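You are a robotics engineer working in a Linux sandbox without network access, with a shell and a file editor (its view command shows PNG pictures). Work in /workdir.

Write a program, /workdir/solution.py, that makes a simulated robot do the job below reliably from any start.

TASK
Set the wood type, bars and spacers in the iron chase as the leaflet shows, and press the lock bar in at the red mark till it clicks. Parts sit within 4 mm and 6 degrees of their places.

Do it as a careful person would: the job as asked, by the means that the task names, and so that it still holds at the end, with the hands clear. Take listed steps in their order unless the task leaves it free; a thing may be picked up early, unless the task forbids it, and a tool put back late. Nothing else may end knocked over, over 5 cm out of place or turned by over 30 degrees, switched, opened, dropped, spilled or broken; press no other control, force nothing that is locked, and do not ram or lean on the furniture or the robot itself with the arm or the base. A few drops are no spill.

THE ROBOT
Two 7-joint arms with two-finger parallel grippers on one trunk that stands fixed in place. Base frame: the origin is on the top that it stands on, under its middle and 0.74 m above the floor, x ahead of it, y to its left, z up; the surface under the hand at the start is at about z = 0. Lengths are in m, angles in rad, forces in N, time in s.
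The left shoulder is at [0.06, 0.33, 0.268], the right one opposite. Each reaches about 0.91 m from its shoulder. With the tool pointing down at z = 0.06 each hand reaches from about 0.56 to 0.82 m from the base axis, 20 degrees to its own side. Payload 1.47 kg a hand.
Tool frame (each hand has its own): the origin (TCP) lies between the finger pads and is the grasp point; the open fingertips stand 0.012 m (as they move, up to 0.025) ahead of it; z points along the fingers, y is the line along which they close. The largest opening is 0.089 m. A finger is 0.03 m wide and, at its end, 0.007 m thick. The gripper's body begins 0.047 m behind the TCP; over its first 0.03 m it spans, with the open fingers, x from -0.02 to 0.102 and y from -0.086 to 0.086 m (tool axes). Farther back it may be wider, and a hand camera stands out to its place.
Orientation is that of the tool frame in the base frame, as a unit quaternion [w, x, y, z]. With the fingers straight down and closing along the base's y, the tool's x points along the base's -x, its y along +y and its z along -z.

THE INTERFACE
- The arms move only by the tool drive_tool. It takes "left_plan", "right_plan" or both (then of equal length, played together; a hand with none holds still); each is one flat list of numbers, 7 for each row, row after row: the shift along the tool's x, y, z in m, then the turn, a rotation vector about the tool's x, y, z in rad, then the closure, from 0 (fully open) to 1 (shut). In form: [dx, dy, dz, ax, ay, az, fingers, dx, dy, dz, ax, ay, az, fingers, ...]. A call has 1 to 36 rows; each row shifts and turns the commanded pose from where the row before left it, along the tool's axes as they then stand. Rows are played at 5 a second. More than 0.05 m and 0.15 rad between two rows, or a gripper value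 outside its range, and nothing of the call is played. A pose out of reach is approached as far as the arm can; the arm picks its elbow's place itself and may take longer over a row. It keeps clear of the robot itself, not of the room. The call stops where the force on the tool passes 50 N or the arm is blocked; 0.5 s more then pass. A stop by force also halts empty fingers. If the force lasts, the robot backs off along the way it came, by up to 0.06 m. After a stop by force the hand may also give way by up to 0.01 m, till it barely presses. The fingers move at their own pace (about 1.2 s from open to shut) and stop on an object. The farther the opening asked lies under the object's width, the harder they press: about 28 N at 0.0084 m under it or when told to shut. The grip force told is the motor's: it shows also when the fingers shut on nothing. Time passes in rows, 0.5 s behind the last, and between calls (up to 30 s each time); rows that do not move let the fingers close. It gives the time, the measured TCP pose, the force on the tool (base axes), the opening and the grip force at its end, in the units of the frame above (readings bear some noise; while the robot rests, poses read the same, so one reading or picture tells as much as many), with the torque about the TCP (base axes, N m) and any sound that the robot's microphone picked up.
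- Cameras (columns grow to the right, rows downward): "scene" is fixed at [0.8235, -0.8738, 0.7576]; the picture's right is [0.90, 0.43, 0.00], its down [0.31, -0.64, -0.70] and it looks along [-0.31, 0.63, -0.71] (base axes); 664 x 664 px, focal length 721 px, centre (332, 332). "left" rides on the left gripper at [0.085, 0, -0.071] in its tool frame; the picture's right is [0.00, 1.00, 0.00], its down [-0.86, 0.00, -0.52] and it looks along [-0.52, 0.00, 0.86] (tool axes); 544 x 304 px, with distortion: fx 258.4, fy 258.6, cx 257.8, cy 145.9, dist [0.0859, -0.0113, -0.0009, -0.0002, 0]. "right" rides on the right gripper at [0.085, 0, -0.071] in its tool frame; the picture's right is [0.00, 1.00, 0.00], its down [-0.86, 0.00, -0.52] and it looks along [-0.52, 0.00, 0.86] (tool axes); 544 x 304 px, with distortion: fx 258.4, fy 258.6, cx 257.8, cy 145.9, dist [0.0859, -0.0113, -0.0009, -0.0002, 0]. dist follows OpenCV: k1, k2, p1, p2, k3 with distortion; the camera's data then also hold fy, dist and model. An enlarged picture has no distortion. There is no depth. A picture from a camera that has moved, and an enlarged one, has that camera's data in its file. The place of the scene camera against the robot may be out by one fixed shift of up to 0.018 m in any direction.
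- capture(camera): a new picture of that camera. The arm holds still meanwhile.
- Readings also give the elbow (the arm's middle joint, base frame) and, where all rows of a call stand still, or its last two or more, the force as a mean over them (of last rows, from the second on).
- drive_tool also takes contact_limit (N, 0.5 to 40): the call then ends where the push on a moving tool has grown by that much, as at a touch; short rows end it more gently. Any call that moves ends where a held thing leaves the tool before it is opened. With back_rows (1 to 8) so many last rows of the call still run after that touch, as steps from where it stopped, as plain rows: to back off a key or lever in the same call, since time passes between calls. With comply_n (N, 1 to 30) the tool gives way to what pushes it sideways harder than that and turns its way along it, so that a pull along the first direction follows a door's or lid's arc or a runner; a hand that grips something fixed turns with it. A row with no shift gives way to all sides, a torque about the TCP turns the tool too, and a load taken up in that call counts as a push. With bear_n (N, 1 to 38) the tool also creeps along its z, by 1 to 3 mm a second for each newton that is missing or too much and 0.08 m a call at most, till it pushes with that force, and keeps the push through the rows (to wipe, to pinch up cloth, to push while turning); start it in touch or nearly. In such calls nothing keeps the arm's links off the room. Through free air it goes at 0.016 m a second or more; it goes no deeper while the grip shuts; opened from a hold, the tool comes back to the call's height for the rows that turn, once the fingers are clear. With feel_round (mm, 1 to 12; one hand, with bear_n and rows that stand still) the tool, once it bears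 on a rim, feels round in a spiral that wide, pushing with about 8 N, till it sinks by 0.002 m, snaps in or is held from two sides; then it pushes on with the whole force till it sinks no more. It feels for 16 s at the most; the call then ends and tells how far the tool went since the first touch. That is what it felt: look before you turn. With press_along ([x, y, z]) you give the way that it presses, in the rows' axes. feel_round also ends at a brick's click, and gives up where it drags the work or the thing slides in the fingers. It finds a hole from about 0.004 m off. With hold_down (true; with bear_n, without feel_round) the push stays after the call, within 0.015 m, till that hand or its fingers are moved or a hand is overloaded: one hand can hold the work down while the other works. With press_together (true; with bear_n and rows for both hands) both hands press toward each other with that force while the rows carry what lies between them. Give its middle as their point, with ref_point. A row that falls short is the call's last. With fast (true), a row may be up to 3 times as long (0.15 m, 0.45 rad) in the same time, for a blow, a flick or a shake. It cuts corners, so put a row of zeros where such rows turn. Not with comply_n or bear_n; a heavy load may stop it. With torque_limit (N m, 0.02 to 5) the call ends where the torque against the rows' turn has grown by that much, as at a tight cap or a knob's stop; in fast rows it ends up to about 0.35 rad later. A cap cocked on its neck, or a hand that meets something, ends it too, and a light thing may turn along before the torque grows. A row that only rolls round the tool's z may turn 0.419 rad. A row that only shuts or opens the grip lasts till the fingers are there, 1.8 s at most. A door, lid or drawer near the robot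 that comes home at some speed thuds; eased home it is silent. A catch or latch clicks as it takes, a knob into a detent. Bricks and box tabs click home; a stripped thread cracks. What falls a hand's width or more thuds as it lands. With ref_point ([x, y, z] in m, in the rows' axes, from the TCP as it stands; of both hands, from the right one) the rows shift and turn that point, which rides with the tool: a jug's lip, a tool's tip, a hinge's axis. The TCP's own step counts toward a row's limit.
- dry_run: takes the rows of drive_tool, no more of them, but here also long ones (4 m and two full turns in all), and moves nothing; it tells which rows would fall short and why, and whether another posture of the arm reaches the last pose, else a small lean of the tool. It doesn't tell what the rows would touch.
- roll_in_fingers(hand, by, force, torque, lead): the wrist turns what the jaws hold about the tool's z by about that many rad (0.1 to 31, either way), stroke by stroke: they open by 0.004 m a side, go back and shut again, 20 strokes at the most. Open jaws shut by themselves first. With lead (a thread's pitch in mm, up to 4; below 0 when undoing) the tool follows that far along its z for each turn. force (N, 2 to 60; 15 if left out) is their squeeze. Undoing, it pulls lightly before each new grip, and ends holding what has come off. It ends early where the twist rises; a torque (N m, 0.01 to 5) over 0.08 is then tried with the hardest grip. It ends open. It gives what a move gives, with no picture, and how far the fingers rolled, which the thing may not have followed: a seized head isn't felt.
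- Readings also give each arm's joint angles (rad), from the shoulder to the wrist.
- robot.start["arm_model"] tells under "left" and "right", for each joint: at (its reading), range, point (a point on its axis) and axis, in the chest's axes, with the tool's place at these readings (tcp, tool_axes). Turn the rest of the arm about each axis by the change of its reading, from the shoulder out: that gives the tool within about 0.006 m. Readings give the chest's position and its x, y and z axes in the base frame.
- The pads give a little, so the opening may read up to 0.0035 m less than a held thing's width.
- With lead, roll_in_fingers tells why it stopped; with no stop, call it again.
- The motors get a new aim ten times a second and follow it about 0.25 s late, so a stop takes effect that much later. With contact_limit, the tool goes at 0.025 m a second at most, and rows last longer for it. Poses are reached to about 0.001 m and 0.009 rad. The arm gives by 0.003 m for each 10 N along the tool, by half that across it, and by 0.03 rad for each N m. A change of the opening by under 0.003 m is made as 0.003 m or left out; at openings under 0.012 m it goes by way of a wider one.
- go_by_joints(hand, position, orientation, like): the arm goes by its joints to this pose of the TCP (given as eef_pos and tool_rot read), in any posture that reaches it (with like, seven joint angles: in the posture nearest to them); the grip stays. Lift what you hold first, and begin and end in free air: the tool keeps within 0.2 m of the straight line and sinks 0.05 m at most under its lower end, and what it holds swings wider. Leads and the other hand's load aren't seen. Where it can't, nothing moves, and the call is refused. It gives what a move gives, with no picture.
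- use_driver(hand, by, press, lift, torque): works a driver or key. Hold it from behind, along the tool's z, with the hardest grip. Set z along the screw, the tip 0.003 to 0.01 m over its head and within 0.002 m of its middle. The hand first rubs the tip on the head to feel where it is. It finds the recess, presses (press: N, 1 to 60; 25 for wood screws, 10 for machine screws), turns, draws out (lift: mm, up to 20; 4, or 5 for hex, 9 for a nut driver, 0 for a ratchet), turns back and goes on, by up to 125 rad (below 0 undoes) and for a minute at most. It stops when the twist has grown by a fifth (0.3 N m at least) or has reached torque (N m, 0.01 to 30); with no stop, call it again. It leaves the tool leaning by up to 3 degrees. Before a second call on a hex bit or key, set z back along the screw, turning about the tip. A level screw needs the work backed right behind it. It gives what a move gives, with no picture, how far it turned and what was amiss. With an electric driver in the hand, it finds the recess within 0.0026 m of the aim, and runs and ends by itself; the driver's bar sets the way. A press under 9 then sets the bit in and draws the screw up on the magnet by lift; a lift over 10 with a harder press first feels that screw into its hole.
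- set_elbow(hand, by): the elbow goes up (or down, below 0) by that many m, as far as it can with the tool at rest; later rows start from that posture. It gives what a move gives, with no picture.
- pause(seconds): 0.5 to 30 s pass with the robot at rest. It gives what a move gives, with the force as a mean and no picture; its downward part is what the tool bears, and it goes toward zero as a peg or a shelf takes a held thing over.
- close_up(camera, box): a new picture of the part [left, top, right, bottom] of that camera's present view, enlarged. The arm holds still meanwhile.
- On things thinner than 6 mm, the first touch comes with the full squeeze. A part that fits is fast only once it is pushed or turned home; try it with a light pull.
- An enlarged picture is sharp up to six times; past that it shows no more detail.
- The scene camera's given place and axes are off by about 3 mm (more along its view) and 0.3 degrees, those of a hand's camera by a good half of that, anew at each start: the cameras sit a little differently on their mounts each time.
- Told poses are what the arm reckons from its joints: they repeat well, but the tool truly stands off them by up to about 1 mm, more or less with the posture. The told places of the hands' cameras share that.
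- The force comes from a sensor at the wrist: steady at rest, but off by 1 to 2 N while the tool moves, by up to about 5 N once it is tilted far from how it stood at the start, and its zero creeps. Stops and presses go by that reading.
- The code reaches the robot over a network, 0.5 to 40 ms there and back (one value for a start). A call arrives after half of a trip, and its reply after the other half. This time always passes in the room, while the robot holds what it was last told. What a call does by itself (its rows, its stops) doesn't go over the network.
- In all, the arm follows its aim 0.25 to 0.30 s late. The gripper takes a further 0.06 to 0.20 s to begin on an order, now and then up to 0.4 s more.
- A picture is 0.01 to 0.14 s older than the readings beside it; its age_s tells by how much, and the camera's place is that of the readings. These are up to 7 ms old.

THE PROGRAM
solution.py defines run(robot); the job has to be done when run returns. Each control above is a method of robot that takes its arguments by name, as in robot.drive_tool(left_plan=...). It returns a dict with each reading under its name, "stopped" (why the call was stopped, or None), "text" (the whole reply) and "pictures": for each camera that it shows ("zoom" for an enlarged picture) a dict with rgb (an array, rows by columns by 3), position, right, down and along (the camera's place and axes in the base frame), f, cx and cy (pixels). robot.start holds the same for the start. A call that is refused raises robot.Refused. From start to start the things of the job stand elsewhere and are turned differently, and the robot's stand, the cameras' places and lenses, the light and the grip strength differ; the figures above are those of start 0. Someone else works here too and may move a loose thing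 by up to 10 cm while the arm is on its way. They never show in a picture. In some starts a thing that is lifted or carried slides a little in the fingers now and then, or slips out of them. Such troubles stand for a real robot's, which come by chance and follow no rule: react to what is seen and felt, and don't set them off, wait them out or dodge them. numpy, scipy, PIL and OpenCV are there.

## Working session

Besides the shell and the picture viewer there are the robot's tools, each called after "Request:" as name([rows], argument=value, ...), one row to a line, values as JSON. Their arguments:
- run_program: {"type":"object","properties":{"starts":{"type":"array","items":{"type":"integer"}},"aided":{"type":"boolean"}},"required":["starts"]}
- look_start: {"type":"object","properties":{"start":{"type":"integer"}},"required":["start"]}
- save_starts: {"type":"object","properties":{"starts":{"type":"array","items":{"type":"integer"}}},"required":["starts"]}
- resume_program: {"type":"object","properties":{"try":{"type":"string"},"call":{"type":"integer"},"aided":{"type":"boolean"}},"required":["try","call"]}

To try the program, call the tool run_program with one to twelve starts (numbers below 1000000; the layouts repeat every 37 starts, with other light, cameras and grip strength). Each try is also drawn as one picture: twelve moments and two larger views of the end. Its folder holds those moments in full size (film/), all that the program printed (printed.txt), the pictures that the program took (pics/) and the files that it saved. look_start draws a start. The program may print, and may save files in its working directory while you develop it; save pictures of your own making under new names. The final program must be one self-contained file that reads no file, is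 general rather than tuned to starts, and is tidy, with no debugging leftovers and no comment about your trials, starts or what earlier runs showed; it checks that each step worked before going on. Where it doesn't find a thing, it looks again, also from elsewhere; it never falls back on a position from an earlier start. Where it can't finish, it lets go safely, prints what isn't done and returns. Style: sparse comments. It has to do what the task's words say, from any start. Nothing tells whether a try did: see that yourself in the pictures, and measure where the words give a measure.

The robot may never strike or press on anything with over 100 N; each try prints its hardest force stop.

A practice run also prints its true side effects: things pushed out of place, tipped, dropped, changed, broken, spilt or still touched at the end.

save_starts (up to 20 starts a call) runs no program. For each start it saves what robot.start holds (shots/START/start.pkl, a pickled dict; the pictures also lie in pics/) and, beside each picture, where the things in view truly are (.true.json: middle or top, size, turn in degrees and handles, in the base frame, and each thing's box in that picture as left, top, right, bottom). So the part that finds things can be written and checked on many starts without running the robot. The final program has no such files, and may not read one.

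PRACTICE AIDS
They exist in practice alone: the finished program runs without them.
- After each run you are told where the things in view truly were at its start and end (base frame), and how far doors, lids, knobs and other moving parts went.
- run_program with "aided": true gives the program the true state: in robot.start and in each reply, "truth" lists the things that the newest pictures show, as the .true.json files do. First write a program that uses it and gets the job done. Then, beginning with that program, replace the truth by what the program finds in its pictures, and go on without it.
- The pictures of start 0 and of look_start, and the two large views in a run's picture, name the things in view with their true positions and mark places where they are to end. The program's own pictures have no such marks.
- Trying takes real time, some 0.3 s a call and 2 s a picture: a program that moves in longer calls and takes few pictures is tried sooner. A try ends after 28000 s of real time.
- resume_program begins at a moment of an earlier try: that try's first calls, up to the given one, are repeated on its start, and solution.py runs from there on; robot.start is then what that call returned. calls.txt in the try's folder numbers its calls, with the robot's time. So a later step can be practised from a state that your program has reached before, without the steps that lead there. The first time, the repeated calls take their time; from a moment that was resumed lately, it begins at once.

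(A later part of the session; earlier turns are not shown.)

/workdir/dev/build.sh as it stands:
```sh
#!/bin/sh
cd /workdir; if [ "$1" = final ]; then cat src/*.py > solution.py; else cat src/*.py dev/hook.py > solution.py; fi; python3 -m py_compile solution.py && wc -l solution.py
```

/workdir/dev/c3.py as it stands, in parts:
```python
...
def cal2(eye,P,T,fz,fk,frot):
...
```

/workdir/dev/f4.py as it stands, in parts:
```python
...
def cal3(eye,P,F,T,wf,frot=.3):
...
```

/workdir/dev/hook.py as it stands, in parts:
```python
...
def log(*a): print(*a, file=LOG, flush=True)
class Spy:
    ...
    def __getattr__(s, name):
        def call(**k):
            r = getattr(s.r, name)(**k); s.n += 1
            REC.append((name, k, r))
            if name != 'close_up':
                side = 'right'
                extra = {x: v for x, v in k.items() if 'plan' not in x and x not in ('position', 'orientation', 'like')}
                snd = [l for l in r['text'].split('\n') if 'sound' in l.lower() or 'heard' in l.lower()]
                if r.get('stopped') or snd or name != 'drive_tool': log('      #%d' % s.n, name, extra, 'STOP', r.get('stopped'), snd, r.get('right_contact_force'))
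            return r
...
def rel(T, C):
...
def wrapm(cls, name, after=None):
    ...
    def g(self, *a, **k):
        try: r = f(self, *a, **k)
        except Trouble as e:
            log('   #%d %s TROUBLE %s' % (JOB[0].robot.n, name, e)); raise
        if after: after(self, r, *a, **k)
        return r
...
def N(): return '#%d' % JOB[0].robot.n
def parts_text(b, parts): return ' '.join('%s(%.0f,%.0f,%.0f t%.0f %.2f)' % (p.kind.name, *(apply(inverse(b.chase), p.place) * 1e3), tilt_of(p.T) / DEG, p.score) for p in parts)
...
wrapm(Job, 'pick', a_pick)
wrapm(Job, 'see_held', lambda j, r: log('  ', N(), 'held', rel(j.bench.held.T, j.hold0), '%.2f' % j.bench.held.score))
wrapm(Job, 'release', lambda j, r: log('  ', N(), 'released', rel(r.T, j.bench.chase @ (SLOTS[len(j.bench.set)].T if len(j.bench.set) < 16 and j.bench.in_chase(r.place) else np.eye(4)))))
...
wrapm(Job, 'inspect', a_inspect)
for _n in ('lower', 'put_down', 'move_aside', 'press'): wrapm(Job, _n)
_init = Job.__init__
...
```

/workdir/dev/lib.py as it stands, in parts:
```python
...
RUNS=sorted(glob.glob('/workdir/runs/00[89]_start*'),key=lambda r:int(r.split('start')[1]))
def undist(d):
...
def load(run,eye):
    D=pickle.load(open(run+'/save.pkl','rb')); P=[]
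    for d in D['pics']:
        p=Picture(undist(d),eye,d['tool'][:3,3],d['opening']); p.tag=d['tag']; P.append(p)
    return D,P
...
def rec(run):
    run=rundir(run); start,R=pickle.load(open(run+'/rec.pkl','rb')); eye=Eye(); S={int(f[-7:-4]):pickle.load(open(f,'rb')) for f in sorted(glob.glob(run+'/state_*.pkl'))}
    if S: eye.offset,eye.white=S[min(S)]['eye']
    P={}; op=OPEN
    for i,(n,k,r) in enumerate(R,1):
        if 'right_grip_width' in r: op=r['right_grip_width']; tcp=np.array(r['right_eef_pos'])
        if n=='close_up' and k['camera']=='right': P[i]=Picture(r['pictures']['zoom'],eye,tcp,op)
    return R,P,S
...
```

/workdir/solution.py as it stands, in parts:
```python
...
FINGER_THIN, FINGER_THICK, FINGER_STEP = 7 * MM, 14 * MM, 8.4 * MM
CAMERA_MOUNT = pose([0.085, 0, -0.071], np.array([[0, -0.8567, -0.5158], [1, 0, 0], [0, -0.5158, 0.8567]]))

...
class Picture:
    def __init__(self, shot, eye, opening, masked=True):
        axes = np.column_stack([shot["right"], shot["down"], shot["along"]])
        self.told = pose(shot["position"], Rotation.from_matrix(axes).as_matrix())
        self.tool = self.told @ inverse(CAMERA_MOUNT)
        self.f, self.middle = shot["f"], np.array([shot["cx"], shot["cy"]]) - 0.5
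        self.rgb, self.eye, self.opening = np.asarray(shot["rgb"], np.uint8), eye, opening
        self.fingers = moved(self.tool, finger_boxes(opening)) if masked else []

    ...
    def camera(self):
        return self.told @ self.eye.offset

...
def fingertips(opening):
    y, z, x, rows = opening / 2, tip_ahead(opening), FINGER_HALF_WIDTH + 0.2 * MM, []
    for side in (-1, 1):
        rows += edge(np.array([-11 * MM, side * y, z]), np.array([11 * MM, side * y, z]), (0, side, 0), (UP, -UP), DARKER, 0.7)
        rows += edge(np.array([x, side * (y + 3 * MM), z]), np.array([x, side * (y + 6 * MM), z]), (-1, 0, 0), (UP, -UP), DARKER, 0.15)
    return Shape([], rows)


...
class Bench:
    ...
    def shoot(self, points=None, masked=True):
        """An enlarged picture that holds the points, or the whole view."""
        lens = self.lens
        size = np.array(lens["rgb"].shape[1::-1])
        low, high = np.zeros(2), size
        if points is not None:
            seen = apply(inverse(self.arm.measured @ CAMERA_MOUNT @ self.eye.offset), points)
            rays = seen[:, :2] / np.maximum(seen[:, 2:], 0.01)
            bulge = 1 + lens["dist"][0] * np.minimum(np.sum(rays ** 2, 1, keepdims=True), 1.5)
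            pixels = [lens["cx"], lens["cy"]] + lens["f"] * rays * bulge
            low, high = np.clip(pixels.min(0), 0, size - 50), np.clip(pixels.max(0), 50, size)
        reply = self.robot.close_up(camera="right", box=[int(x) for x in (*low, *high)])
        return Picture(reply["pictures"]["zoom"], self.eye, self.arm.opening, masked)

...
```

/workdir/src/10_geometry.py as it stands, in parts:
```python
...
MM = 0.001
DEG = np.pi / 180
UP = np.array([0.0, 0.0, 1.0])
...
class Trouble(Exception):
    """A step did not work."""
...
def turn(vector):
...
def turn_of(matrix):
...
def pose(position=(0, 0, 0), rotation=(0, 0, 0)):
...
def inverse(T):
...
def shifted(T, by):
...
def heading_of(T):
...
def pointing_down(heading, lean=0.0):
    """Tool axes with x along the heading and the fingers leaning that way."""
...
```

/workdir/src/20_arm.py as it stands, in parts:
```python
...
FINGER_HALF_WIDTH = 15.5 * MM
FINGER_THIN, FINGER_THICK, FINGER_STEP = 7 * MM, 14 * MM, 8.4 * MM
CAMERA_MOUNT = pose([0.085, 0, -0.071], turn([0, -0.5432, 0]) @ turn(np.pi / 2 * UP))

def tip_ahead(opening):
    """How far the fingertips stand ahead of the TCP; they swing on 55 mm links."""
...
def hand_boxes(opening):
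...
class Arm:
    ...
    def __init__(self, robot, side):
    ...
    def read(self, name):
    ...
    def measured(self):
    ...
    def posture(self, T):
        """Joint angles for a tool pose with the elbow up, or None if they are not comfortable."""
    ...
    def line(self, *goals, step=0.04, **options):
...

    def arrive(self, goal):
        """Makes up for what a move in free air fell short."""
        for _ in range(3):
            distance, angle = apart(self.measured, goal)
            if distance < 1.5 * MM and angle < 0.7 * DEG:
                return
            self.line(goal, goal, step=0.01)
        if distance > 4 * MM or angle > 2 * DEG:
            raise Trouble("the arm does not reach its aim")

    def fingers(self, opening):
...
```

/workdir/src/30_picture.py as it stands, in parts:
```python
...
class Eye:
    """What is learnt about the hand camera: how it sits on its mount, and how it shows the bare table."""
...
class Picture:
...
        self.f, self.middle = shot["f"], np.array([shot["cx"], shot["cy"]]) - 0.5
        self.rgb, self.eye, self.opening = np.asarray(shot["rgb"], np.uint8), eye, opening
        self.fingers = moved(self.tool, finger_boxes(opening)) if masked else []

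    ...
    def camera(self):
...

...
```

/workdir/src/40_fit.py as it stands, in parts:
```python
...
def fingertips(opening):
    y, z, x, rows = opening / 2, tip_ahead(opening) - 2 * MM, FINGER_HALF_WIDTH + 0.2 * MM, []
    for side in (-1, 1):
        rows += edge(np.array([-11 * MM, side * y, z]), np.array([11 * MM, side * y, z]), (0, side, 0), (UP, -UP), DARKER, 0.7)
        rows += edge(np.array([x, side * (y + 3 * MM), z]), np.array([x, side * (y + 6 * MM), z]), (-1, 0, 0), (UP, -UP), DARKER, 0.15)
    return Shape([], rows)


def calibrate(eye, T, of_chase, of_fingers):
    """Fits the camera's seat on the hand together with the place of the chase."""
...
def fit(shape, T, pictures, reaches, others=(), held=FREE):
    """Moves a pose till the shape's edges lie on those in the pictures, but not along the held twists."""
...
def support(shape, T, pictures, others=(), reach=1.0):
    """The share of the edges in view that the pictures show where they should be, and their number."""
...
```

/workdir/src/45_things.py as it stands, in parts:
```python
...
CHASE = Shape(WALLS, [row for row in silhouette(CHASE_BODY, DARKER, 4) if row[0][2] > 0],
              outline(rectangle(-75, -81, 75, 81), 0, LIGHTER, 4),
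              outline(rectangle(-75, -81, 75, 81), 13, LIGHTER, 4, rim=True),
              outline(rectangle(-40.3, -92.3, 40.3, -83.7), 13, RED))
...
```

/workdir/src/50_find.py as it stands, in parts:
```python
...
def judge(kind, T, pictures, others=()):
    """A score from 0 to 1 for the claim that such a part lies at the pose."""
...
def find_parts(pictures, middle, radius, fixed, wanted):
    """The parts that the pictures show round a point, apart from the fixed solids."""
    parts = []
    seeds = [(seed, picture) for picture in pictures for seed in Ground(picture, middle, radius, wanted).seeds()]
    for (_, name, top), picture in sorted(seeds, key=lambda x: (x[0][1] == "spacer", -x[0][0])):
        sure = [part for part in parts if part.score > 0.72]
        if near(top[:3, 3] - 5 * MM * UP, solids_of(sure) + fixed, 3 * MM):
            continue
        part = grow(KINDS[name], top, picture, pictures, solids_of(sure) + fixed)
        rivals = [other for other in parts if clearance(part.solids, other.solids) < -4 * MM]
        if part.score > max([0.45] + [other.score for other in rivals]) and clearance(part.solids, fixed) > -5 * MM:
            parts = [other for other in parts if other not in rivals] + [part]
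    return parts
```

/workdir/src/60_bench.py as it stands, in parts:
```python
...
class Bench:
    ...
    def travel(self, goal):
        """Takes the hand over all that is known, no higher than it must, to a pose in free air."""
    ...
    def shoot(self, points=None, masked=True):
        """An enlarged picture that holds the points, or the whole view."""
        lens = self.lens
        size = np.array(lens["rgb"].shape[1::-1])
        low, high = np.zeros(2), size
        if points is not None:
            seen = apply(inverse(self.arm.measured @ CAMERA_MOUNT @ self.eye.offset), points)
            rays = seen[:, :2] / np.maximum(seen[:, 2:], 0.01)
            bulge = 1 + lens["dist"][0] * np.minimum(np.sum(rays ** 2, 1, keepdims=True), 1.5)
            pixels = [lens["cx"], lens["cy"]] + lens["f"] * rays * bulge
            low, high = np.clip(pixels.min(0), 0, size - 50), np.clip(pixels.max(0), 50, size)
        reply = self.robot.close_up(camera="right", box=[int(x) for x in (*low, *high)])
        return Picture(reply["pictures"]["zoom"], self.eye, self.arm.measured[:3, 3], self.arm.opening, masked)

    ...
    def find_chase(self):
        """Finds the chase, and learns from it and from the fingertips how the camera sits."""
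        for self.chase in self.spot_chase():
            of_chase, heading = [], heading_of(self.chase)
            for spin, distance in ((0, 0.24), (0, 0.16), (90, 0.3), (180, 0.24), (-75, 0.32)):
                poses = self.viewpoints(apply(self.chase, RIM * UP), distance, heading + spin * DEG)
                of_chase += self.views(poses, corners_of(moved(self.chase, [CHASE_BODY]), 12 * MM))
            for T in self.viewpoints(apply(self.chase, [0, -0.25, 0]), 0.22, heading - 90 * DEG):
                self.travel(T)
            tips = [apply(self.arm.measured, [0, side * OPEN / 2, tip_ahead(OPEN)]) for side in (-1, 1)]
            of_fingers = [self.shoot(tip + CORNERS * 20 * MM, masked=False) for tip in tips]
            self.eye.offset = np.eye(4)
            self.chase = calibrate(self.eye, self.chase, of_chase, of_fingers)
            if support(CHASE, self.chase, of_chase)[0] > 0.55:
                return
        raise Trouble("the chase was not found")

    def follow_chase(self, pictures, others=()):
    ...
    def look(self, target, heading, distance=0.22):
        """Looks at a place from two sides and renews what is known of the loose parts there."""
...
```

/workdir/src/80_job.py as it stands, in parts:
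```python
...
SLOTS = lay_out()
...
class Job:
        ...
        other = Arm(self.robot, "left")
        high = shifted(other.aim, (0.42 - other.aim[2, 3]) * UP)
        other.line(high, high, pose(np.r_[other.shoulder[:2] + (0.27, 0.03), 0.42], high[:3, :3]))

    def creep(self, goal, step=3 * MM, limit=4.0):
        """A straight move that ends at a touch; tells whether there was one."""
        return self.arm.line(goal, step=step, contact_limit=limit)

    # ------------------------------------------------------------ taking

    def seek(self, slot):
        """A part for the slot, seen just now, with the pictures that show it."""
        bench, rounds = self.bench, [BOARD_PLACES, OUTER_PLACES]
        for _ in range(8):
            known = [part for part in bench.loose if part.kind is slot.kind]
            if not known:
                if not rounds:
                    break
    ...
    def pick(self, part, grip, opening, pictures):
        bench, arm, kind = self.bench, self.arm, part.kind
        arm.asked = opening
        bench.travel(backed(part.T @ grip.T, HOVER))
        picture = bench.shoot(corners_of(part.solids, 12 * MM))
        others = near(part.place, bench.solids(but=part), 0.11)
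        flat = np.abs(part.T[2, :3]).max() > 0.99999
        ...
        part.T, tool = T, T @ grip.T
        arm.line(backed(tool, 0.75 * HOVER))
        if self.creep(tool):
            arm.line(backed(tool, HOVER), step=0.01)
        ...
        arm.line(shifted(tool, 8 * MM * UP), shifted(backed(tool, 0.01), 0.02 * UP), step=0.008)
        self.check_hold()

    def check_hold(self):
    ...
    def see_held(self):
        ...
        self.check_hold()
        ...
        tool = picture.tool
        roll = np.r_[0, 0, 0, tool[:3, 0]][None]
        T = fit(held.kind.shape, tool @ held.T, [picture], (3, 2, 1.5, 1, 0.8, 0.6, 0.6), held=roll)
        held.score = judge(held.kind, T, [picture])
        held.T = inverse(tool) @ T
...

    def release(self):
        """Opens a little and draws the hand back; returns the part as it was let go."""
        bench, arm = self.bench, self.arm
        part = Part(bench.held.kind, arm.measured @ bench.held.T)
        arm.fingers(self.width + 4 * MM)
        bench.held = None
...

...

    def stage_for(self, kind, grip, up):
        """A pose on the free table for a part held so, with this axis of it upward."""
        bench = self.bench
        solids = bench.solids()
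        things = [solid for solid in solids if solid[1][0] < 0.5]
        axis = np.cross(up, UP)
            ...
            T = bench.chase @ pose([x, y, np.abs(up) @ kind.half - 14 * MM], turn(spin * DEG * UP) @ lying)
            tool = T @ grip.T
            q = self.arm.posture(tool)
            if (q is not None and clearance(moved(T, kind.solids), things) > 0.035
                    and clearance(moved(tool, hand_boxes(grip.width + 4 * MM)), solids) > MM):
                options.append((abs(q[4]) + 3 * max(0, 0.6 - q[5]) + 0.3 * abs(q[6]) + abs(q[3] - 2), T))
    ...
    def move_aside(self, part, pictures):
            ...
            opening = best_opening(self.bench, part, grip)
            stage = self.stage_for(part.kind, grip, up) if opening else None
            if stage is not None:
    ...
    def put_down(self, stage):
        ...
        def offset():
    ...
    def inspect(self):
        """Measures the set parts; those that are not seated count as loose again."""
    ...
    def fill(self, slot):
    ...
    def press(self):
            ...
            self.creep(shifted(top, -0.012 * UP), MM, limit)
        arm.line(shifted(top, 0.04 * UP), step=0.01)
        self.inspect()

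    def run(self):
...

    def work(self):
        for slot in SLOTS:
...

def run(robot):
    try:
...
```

```bash
cd /workdir; python3 - <<'E'
p='src/30_picture.py'; s=open(p).read()
s=s.replace('''    def __init__(self, shot, eye, opening, masked=True):
        axes = np.column_stack([shot["right"], shot["down"], shot["along"]])
        self.told = pose(shot["position"], Rotation.from_matrix(axes).as_matrix())
        self.tool = self.told @ inverse(CAMERA_MOUNT)
''','''    def __init__(self, shot, eye, tcp, opening, masked=True):
        axes = Rotation.from_matrix(np.column_stack([shot["right"], shot["down"], shot["along"]])).as_matrix()
        self.tool = pose(tcp, axes @ CAMERA_MOUNT[:3, :3].T)
''').replace("return self.told @ self.eye.offset","return self.tool @ CAMERA_MOUNT @ self.eye.offset")
open(p,'w').write(s)
p='src/60_bench.py'; s=open(p).read()
s=s.replace('self.eye, self.arm.opening, masked)','self.eye, self.arm.measured[:3, 3], self.arm.opening, masked)')
open(p,'w').write(s)
p='src/40_fit.py'; s=open(p).read()
s=s.replace("opening / 2, tip_ahead(opening), FINGER_HALF_WIDTH + 0.2 * MM","opening / 2, tip_ahead(opening) - 2 * MM, FINGER_HALF_WIDTH + 0.2 * MM")
open(p,'w').write(s)
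p='src/20_arm.py'; s=open(p).read()
s=s.replace("np.array([[0, -0.8567, -0.5158], [1, 0, 0], [0, -0.5158, 0.8567]]))","turn([0, -0.5432, 0]) @ turn(np.pi / 2 * UP))")
open(p,'w').write(s)
p='dev/lib.py'; s=open(p).read()
s=s.replace("Picture(undist(d),eye,d['opening'])","Picture(undist(d),eye,d['tool'][:3,3],d['opening'])")
s=s.replace("op=r['right_grip_width']","op=r['right_grip_width']; tcp=np.array(r['right_eef_pos'])").replace("Picture(r['pictures']['zoom'],eye,op)","Picture(r['pictures']['zoom'],eye,tcp,op)")
open(p,'w').write(s)
E
cat > dev/c5.py <<'E'
from lib import *
print(np.round(CAMERA_MOUNT[:3,:3],4).tolist())
cal=pickle.load(open('dev/cal2.pkl','rb')); out={}
for run in RUNS:
    eye=Eye(); D,P=load(run,eye); C0,off=cal[run]
    Q=[p for p in P if p.tag in('calz',) or p is P[11]]; Q=[Q[i] for i in (0,1,2,3,5)]
    F=[P[20],P[21]]
    for p in F: p.fingers=[]
    T=calibrate(eye,C0,Q,F); out[run]=(T,eye.offset)
    rot=np.mean([turn_of(inverse(d['tool'])@p.tool) for d,p in zip(D['pics'],P)],0)/DEG
    tr=[t['centre'] for t in D['truth'] if 'chase' in t['name']]
    print(run[-7:],T[:3,3]*1e3,'%.2f'%(heading_of(T)/DEG),tr[:1],CAMERA_MOUNT[:3,:3]@eye.offset[:3,3]*1e3,'%.2f %d'%support(CHASE,T,Q,reach=.6),rot)
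pickle.dump(out,open('dev/cal3.pkl','wb'))
E
python3 dev/c5.py
```

```text
[[0.0, -0.8561, -0.5169], [1.0, 0.0, 0.0], [0.0, -0.5169, 0.8561]]
_start0 [ 518.85 -315.05   13.07] -44.98 [] [-2.77 -1.77  4.78] 0.75 1570 [-0.02 -0.08  0.06]
_start1 [ 555.16 -349.77   13.69] -44.91 [] [ 1.16 -0.47  0.47] 0.81 1604 [-0.   -0.07  0.02]
_start3 [ 519.5  -315.44   14.05] -44.98 [[0.52, -0.315, 0.019]] [ 1.75  0.67 -2.57] 0.75 1609 [-0.01  0.01  0.  ]
_start4 [ 520.2  -314.71   14.13] -45.05 [] [0.28 1.72 1.29] 0.80 1587 [ 0.04 -0.02  0.04]
_start6 [ 520.02 -314.67   13.62] -44.95 [] [2.16 0.27 1.7 ] 0.71 1594 [0.04 0.01 0.04]
_start7 [ 520.5  -315.19   13.94] -45.05 [] [-0.95 -0.55 -0.96] 0.76 1593 [-0.06  0.07  0.04]
_start8 [ 520.37 -314.51   14.14] -45.02 [] [ 2.43  0.73 -3.21] 0.80 1609 [ 0.   -0.02  0.02]
start10 [ 484.97 -349.98   14.06] -44.89 [[0.484, -0.35, 0.019]] [ 1.32 -0.15  0.43] 0.71 1590 [ 0.05 -0.01 -0.06]
start12 [ 520.13 -315.05   14.13] -44.92 [] [-2.25  2.3   0.72] 0.77 1550 [ 0.03  0.02 -0.16]
start16 [ 484.36 -350.21   13.57] -45.07 [[0.484, -0.35, 0.019]] [ 1.61  1.33 -5.57] 0.76 1582 [ 0.01  0.01 -0.  ]
start17 [ 590.43 -385.66   13.9 ] -44.96 [] [ 1.66  0.23 -0.63] 0.79 1599 [ 0.01 -0.01 -0.02]
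```

```bash
cd /workdir; python3 - <<'E'
p='src/60_bench.py'; s=open(p).read()
s=s.replace('''            if support(CHASE, self.chase, of_chase)[0] > 0.55:
                return
        raise Trouble("the chase was not found")
''','''            if support(CHASE, self.chase, of_chase)[0] > 0.55 and self.feel_floor():
                return
        raise Trouble("the chase was not found")

    def feel_floor(self):
        """Touches the floor of the empty chase, and corrects its height and the camera's by that."""
        arm = self.arm
        arm.fingers(0)
        touch = pose(self.chase[:3, 3] + tip_ahead(0) * UP, pointing_down(heading_of(self.chase)))
        self.travel(shifted(touch, 0.025 * UP))
        felt = (not arm.creep(shifted(touch, 4 * MM * UP))) and arm.creep(shifted(touch, -4 * MM * UP), 0.7 * MM, 3.0)
        error = arm.measured[2, 3] - touch[2, 3]
        arm.line(shifted(touch, 0.03 * UP))
        if felt:
            self.chase = shifted(self.chase, error * UP)
            self.eye.offset = shifted(self.eye.offset, -error * CAMERA_MOUNT[2, :3])
        return felt
''')
open(p,'w').write(s)
p='src/20_arm.py'; s=open(p).read()
s=s.replace('''    def arrive(self''','''    def creep(self, goal, step=3 * MM, limit=4.0):
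        """A straight move that ends at a touch; tells whether there was one."""
        return self.line(goal, step=step, contact_limit=limit)

    def arrive(self''')
open(p,'w').write(s)
p='src/50_find.py'; s=open(p).read()
s=s.replace("        if part.score > max([0.45] + [other.score","        least = 0.68 if name == \"spacer\" else 0.45\n        if part.score > max([least] + [other.score")
open(p,'w').write(s)
p='src/80_job.py'; s=open(p).read()
a=s.index("    def creep(self"); b=s.index("    # ------------------------------------------------------------ taking\n")
s=s[:a]+s[b:]
s=s.replace("self.creep(","arm.creep(")
s=s.replace('''        roll = np.r_[0, 0, 0, tool[:3, 0]][None]
        T = fit(held.kind.shape, tool @ held.T, [picture], (3, 2, 1.5, 1, 0.8, 0.6, 0.6), held=roll)
''','''        kept = np.kron(np.eye(2), tool[:3, :3].T)[2:5]
        T = fit(held.kind.shape, tool @ held.T, [picture], (2, 1.5, 1, 0.8, 0.6, 0.6), held=kept)
''')
s=s.replace('''        bench = self.bench
        tool = stage @ inverse(bench.held.T)
''','''        bench, arm = self.bench, self.arm
        tool = stage @ inverse(bench.held.T)
''')
s=s.replace('''        self.check_hold()
        arm.creep(shifted(tool, -3 * MM * UP), 2 * MM, 3.0)''','''        self.check_hold()
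        arm.creep(shifted(tool, -4 * MM * UP), 2 * MM, 3.0)''')
s=s.replace("def stage_for(self, kind, grip, up):","def stage_for(self, kind, grip, width, up):").replace('''            tool = T @ grip.T
            q = self.arm.posture(tool)''','''            tool = T @ grip
            q = self.arm.posture(tool)''').replace("hand_boxes(grip.width + 4 * MM)), solids) > MM","hand_boxes(width + 4 * MM)), solids) > MM").replace("self.stage_for(part.kind, grip, up)","self.stage_for(part.kind, grip.T, grip.width, up)")
a=s.index("    def work(self):"); b=s.index("def run(robot)")
s=s[:a]+'''    def recover(self):
        """Gets the hand free and empty after a step that went wrong, and looks at what came of it."""
        bench, arm, held = self.bench, self.arm, self.bench.held
        where = arm.measured[:3, 3]
        arm.line(shifted(arm.aim, 0.03 * UP), step=0.01)
        if held and abs(arm.opening - self.width) < 4.5 * MM:
            axis = np.abs((arm.aim @ held.T)[2, :3]).argmax()
            up = np.eye(3)[axis] * np.sign((arm.aim @ held.T)[2, axis])
            self.put_down(self.stage_for(held.kind, inverse(held.T), self.width, up))
        else:
            bench.held = None
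            bench.look(np.r_[where[:2], bench.chase[2, 3]], heading_of(arm.aim), 0.27)

    def work(self):
        failures = 0
        while not self.locked:
            slot = next((slot for slot in SLOTS if slot not in self.bench.set), None)
            try:
                self.fill(slot) if slot else self.press()
            except Trouble:
                failures += 1
                if failures > 6:
                    raise
                self.recover()


'''+s[b:]
s=s.replace('''        arm.line(shifted(top, 0.04 * UP), step=0.01)
        self.inspect()''','''        arm.line(shifted(top, 0.04 * UP), step=0.01)
        self.locked = True
        self.inspect()''')
open(p,'w').write(s)
p='dev/hook.py'; s=open(p).read()
s=s.replace('''wrapm(Job, 'see_held', lambda j, r: log('  ', N(), 'held', rel(j.bench.held.T, j.hold0), '%.2f' % j.bench.held.score))''','''def a_held(j, p):
    h = j.bench.held; T = fit(h.kind.shape, p.tool @ j.hold0, [p], (4, 3, 2, 1.5, 1, .8, .6, .6), held=np.r_[0, 0, 0, p.tool[:3, 0]][None])
    log('  ', N(), 'held', rel(h.T, j.hold0), '%.2f' % h.score, ' free', rel(inverse(p.tool) @ T, j.hold0), '%.2f' % judge(h.kind, T, [p]))
wrapm(Job, 'see_held', a_held)
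wrapm(Bench, 'feel_floor', lambda b, r: log(N(), 'floor', r))''')
s=s.replace("'STOP', r.get('stopped'), snd,","'STOP', (r.get('stopped') or '')[:95].replace('(right hand): the force on the tool changed by as much as was asked; the commanded pose now lies on the', 'touch'), snd,")
s=s.replace("(r.get('stopped') or '')[:95].replace('(right hand): the force on the tool changed by as much as was asked; the commanded pose now lies on the', 'touch')","(r.get('stopped') or '').split(';')[0].replace('(right hand): the force on the tool changed by as much as was asked', 'touch')")
s=s.replace("for _n in ('lower', 'put_down', 'move_aside', 'press'): wrapm(Job, _n)","for _n in ('lower', 'put_down', 'move_aside', 'press', 'fill'): wrapm(Job, _n)\nwrapm(Job, 'recover', lambda j, r: log(N(), 'recovered', parts_text(j.bench, j.bench.loose)))")
s=s.replace("            log('   #%d %s TROUBLE %s' % (JOB[0].robot.n, name, e)); raise","            if not getattr(e, 'seen', 0): log('   #%d %s TROUBLE %s' % (JOB[0].robot.n, name, e))\n            e.seen = 1; raise")
open(p,'w').write(s)
E
dev/build.sh
```

```text
1470 solution.py
```

Request:
run_program(starts=[0,1])

```text
start 0: the program ran to its end; ended at 611 s after 380 calls; force stops 0; side effects: none; picture: runs/013_start0/film.png
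truly, at the start (base frame, m): furniture bar middle [0.331, -0.178, 0.018], turned -45.0 degrees; blank spacer middle [0.696, -0.371, 0.018], turned -145.0 degrees; poster letter o middle [0.811, -0.46, 0.021], turned -123.0 degrees; poster letter p middle [0.442, -0.162, 0.021], turned 179.0 degrees; poster letter e middle [0.375, -0.059, 0.021], turned -102.0 degrees; poster letter n middle [0.769, -0.525, 0.021], turned -48.0 degrees; blank spacer middle [0.703, -0.454, 0.018], turned -39.0 degrees; furniture bar middle [0.656, -0.503, 0.018], turned -45.0 degrees; poster letter s middle [0.506, -0.129, 0.021], turned 88.0 degrees; poster letter t middle [0.645, -0.423, 0.021], turned 84.0 degrees; poster letter u middle [0.435, -0.077, 0.021], turned -41.0 degrees; poster letter d middle [0.757, -0.4, 0.021], turned -42.0 degrees; poster letter i middle [0.298, -0.034, 0.021], turned 137.0 degrees; poster letter o middle [0.368, -0.139, 0.021], turned -168.0 degrees; furniture bar middle [0.315, -0.244, 0.018], turned 131.0 degrees; lock bar middle [0.608, -0.553, 0.02], turned -62.0 degrees
truly, at the end (base frame, m): furniture bar middle [0.331, -0.178, 0.018], turned -45.0 degrees; blank spacer middle [0.504, -0.24, 0.023], turned -45.0 degrees; poster letter o middle [0.463, -0.287, 0.026], turned -45.0 degrees; poster letter p middle [0.556, -0.293, 0.026], turned -45.0 degrees; poster letter e middle [0.538, -0.275, 0.026], turned -45.0 degrees; poster letter n middle [0.52, -0.257, 0.026], turned -45.0 degrees; blank spacer middle [0.594, -0.329, 0.023], turned -45.0 degrees; furniture bar middle [0.527, -0.307, 0.023], turned -45.0 degrees; poster letter s middle [0.506, -0.129, 0.021], turned 88.0 degrees; poster letter t middle [0.645, -0.423,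 0.021], turned 84.0 degrees; poster letter u middle [0.435, -0.077, 0.021], turned -41.0 degrees; poster letter d middle [0.757, -0.4, 0.021], turned -42.0 degrees; poster letter i middle [0.298, -0.034, 0.021], turned 137.0 degrees; poster letter o middle [0.576, -0.312, 0.026], turned -47.0 degrees; furniture bar middle [0.571, -0.263, 0.023], turned 135.0 degrees; lock bar middle [0.608, -0.553, 0.02], turned -62.0 degrees
Not done: the I cannot be taken.

start 1: the program ran to its end; ended at 826 s after 508 calls; force stops 0; side effects: none; picture: runs/013_start1/film.png
truly, at the start (base frame, m): furniture bar middle [0.366, -0.214, 0.018], turned -45.0 degrees; blank spacer middle [0.745, -0.387, 0.018], turned -47.0 degrees; poster letter o middle [0.841, -0.483, 0.021], turned -53.0 degrees; poster letter p middle [0.464, -0.215, 0.021], turned -45.0 degrees; poster letter e middle [0.375, -0.042, 0.021], turned 91.0 degrees; poster letter n middle [0.815, -0.541, 0.021], turned -152.0 degrees; blank spacer middle [0.738, -0.489, 0.018], turned -39.0 degrees; furniture bar middle [0.692, -0.539, 0.018], turned -45.0 degrees; poster letter s middle [0.497, -0.121, 0.021], turned 171.0 degrees; poster letter t middle [0.69, -0.441, 0.021], turned -45.0 degrees; poster letter u middle [0.441, -0.083, 0.021], turned 176.0 degrees; poster letter d middle [0.793, -0.435, 0.021], turned -42.0 degrees; poster letter i middle [0.392, -0.133, 0.021], turned -59.0 degrees; poster letter o middle [0.416, -0.167, 0.021], turned -45.0 degrees; furniture bar middle [0.32, -0.269, 0.018], turned -77.0 degrees; lock bar middle [0.648, -0.628, 0.018], turned -67.0 degrees
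truly, at the end (base frame, m): furniture bar middle [0.563, -0.342, 0.023], turned -45.0 degrees; blank spacer middle [0.539, -0.275, 0.023], turned -45.0 degrees; poster letter o middle [0.499, -0.321, 0.026], turned -45.0 degrees; poster letter p middle [0.593, -0.328, 0.026], turned -45.0 degrees; poster letter e middle [0.574, -0.31, 0.026], turned -45.0 degrees; poster letter n middle [0.556, -0.292, 0.026], turned 135.0 degrees; blank spacer middle [0.63, -0.365, 0.023], turned -45.0 degrees; furniture bar middle [0.606, -0.299, 0.023], turned -45.0 degrees; poster letter s middle [0.584, -0.406, 0.026], turned -45.0 degrees; poster letter t middle [0.565, -0.387, 0.026], turned -45.0 degrees; poster letter u middle [0.547, -0.369, 0.026], turned -45.0 degrees; poster letter d middle [0.528, -0.35, 0.026], turned -45.0 degrees; poster letter i middle [0.513, -0.335, 0.026], turned -45.0 degrees; poster letter o middle [0.612, -0.348, 0.026], turned 135.0 degrees; furniture bar middle [0.52, -0.385, 0.023], turned 135.0 degrees; lock bar middle [0.506, -0.4, 0.025], turned -45.0 degrees
```

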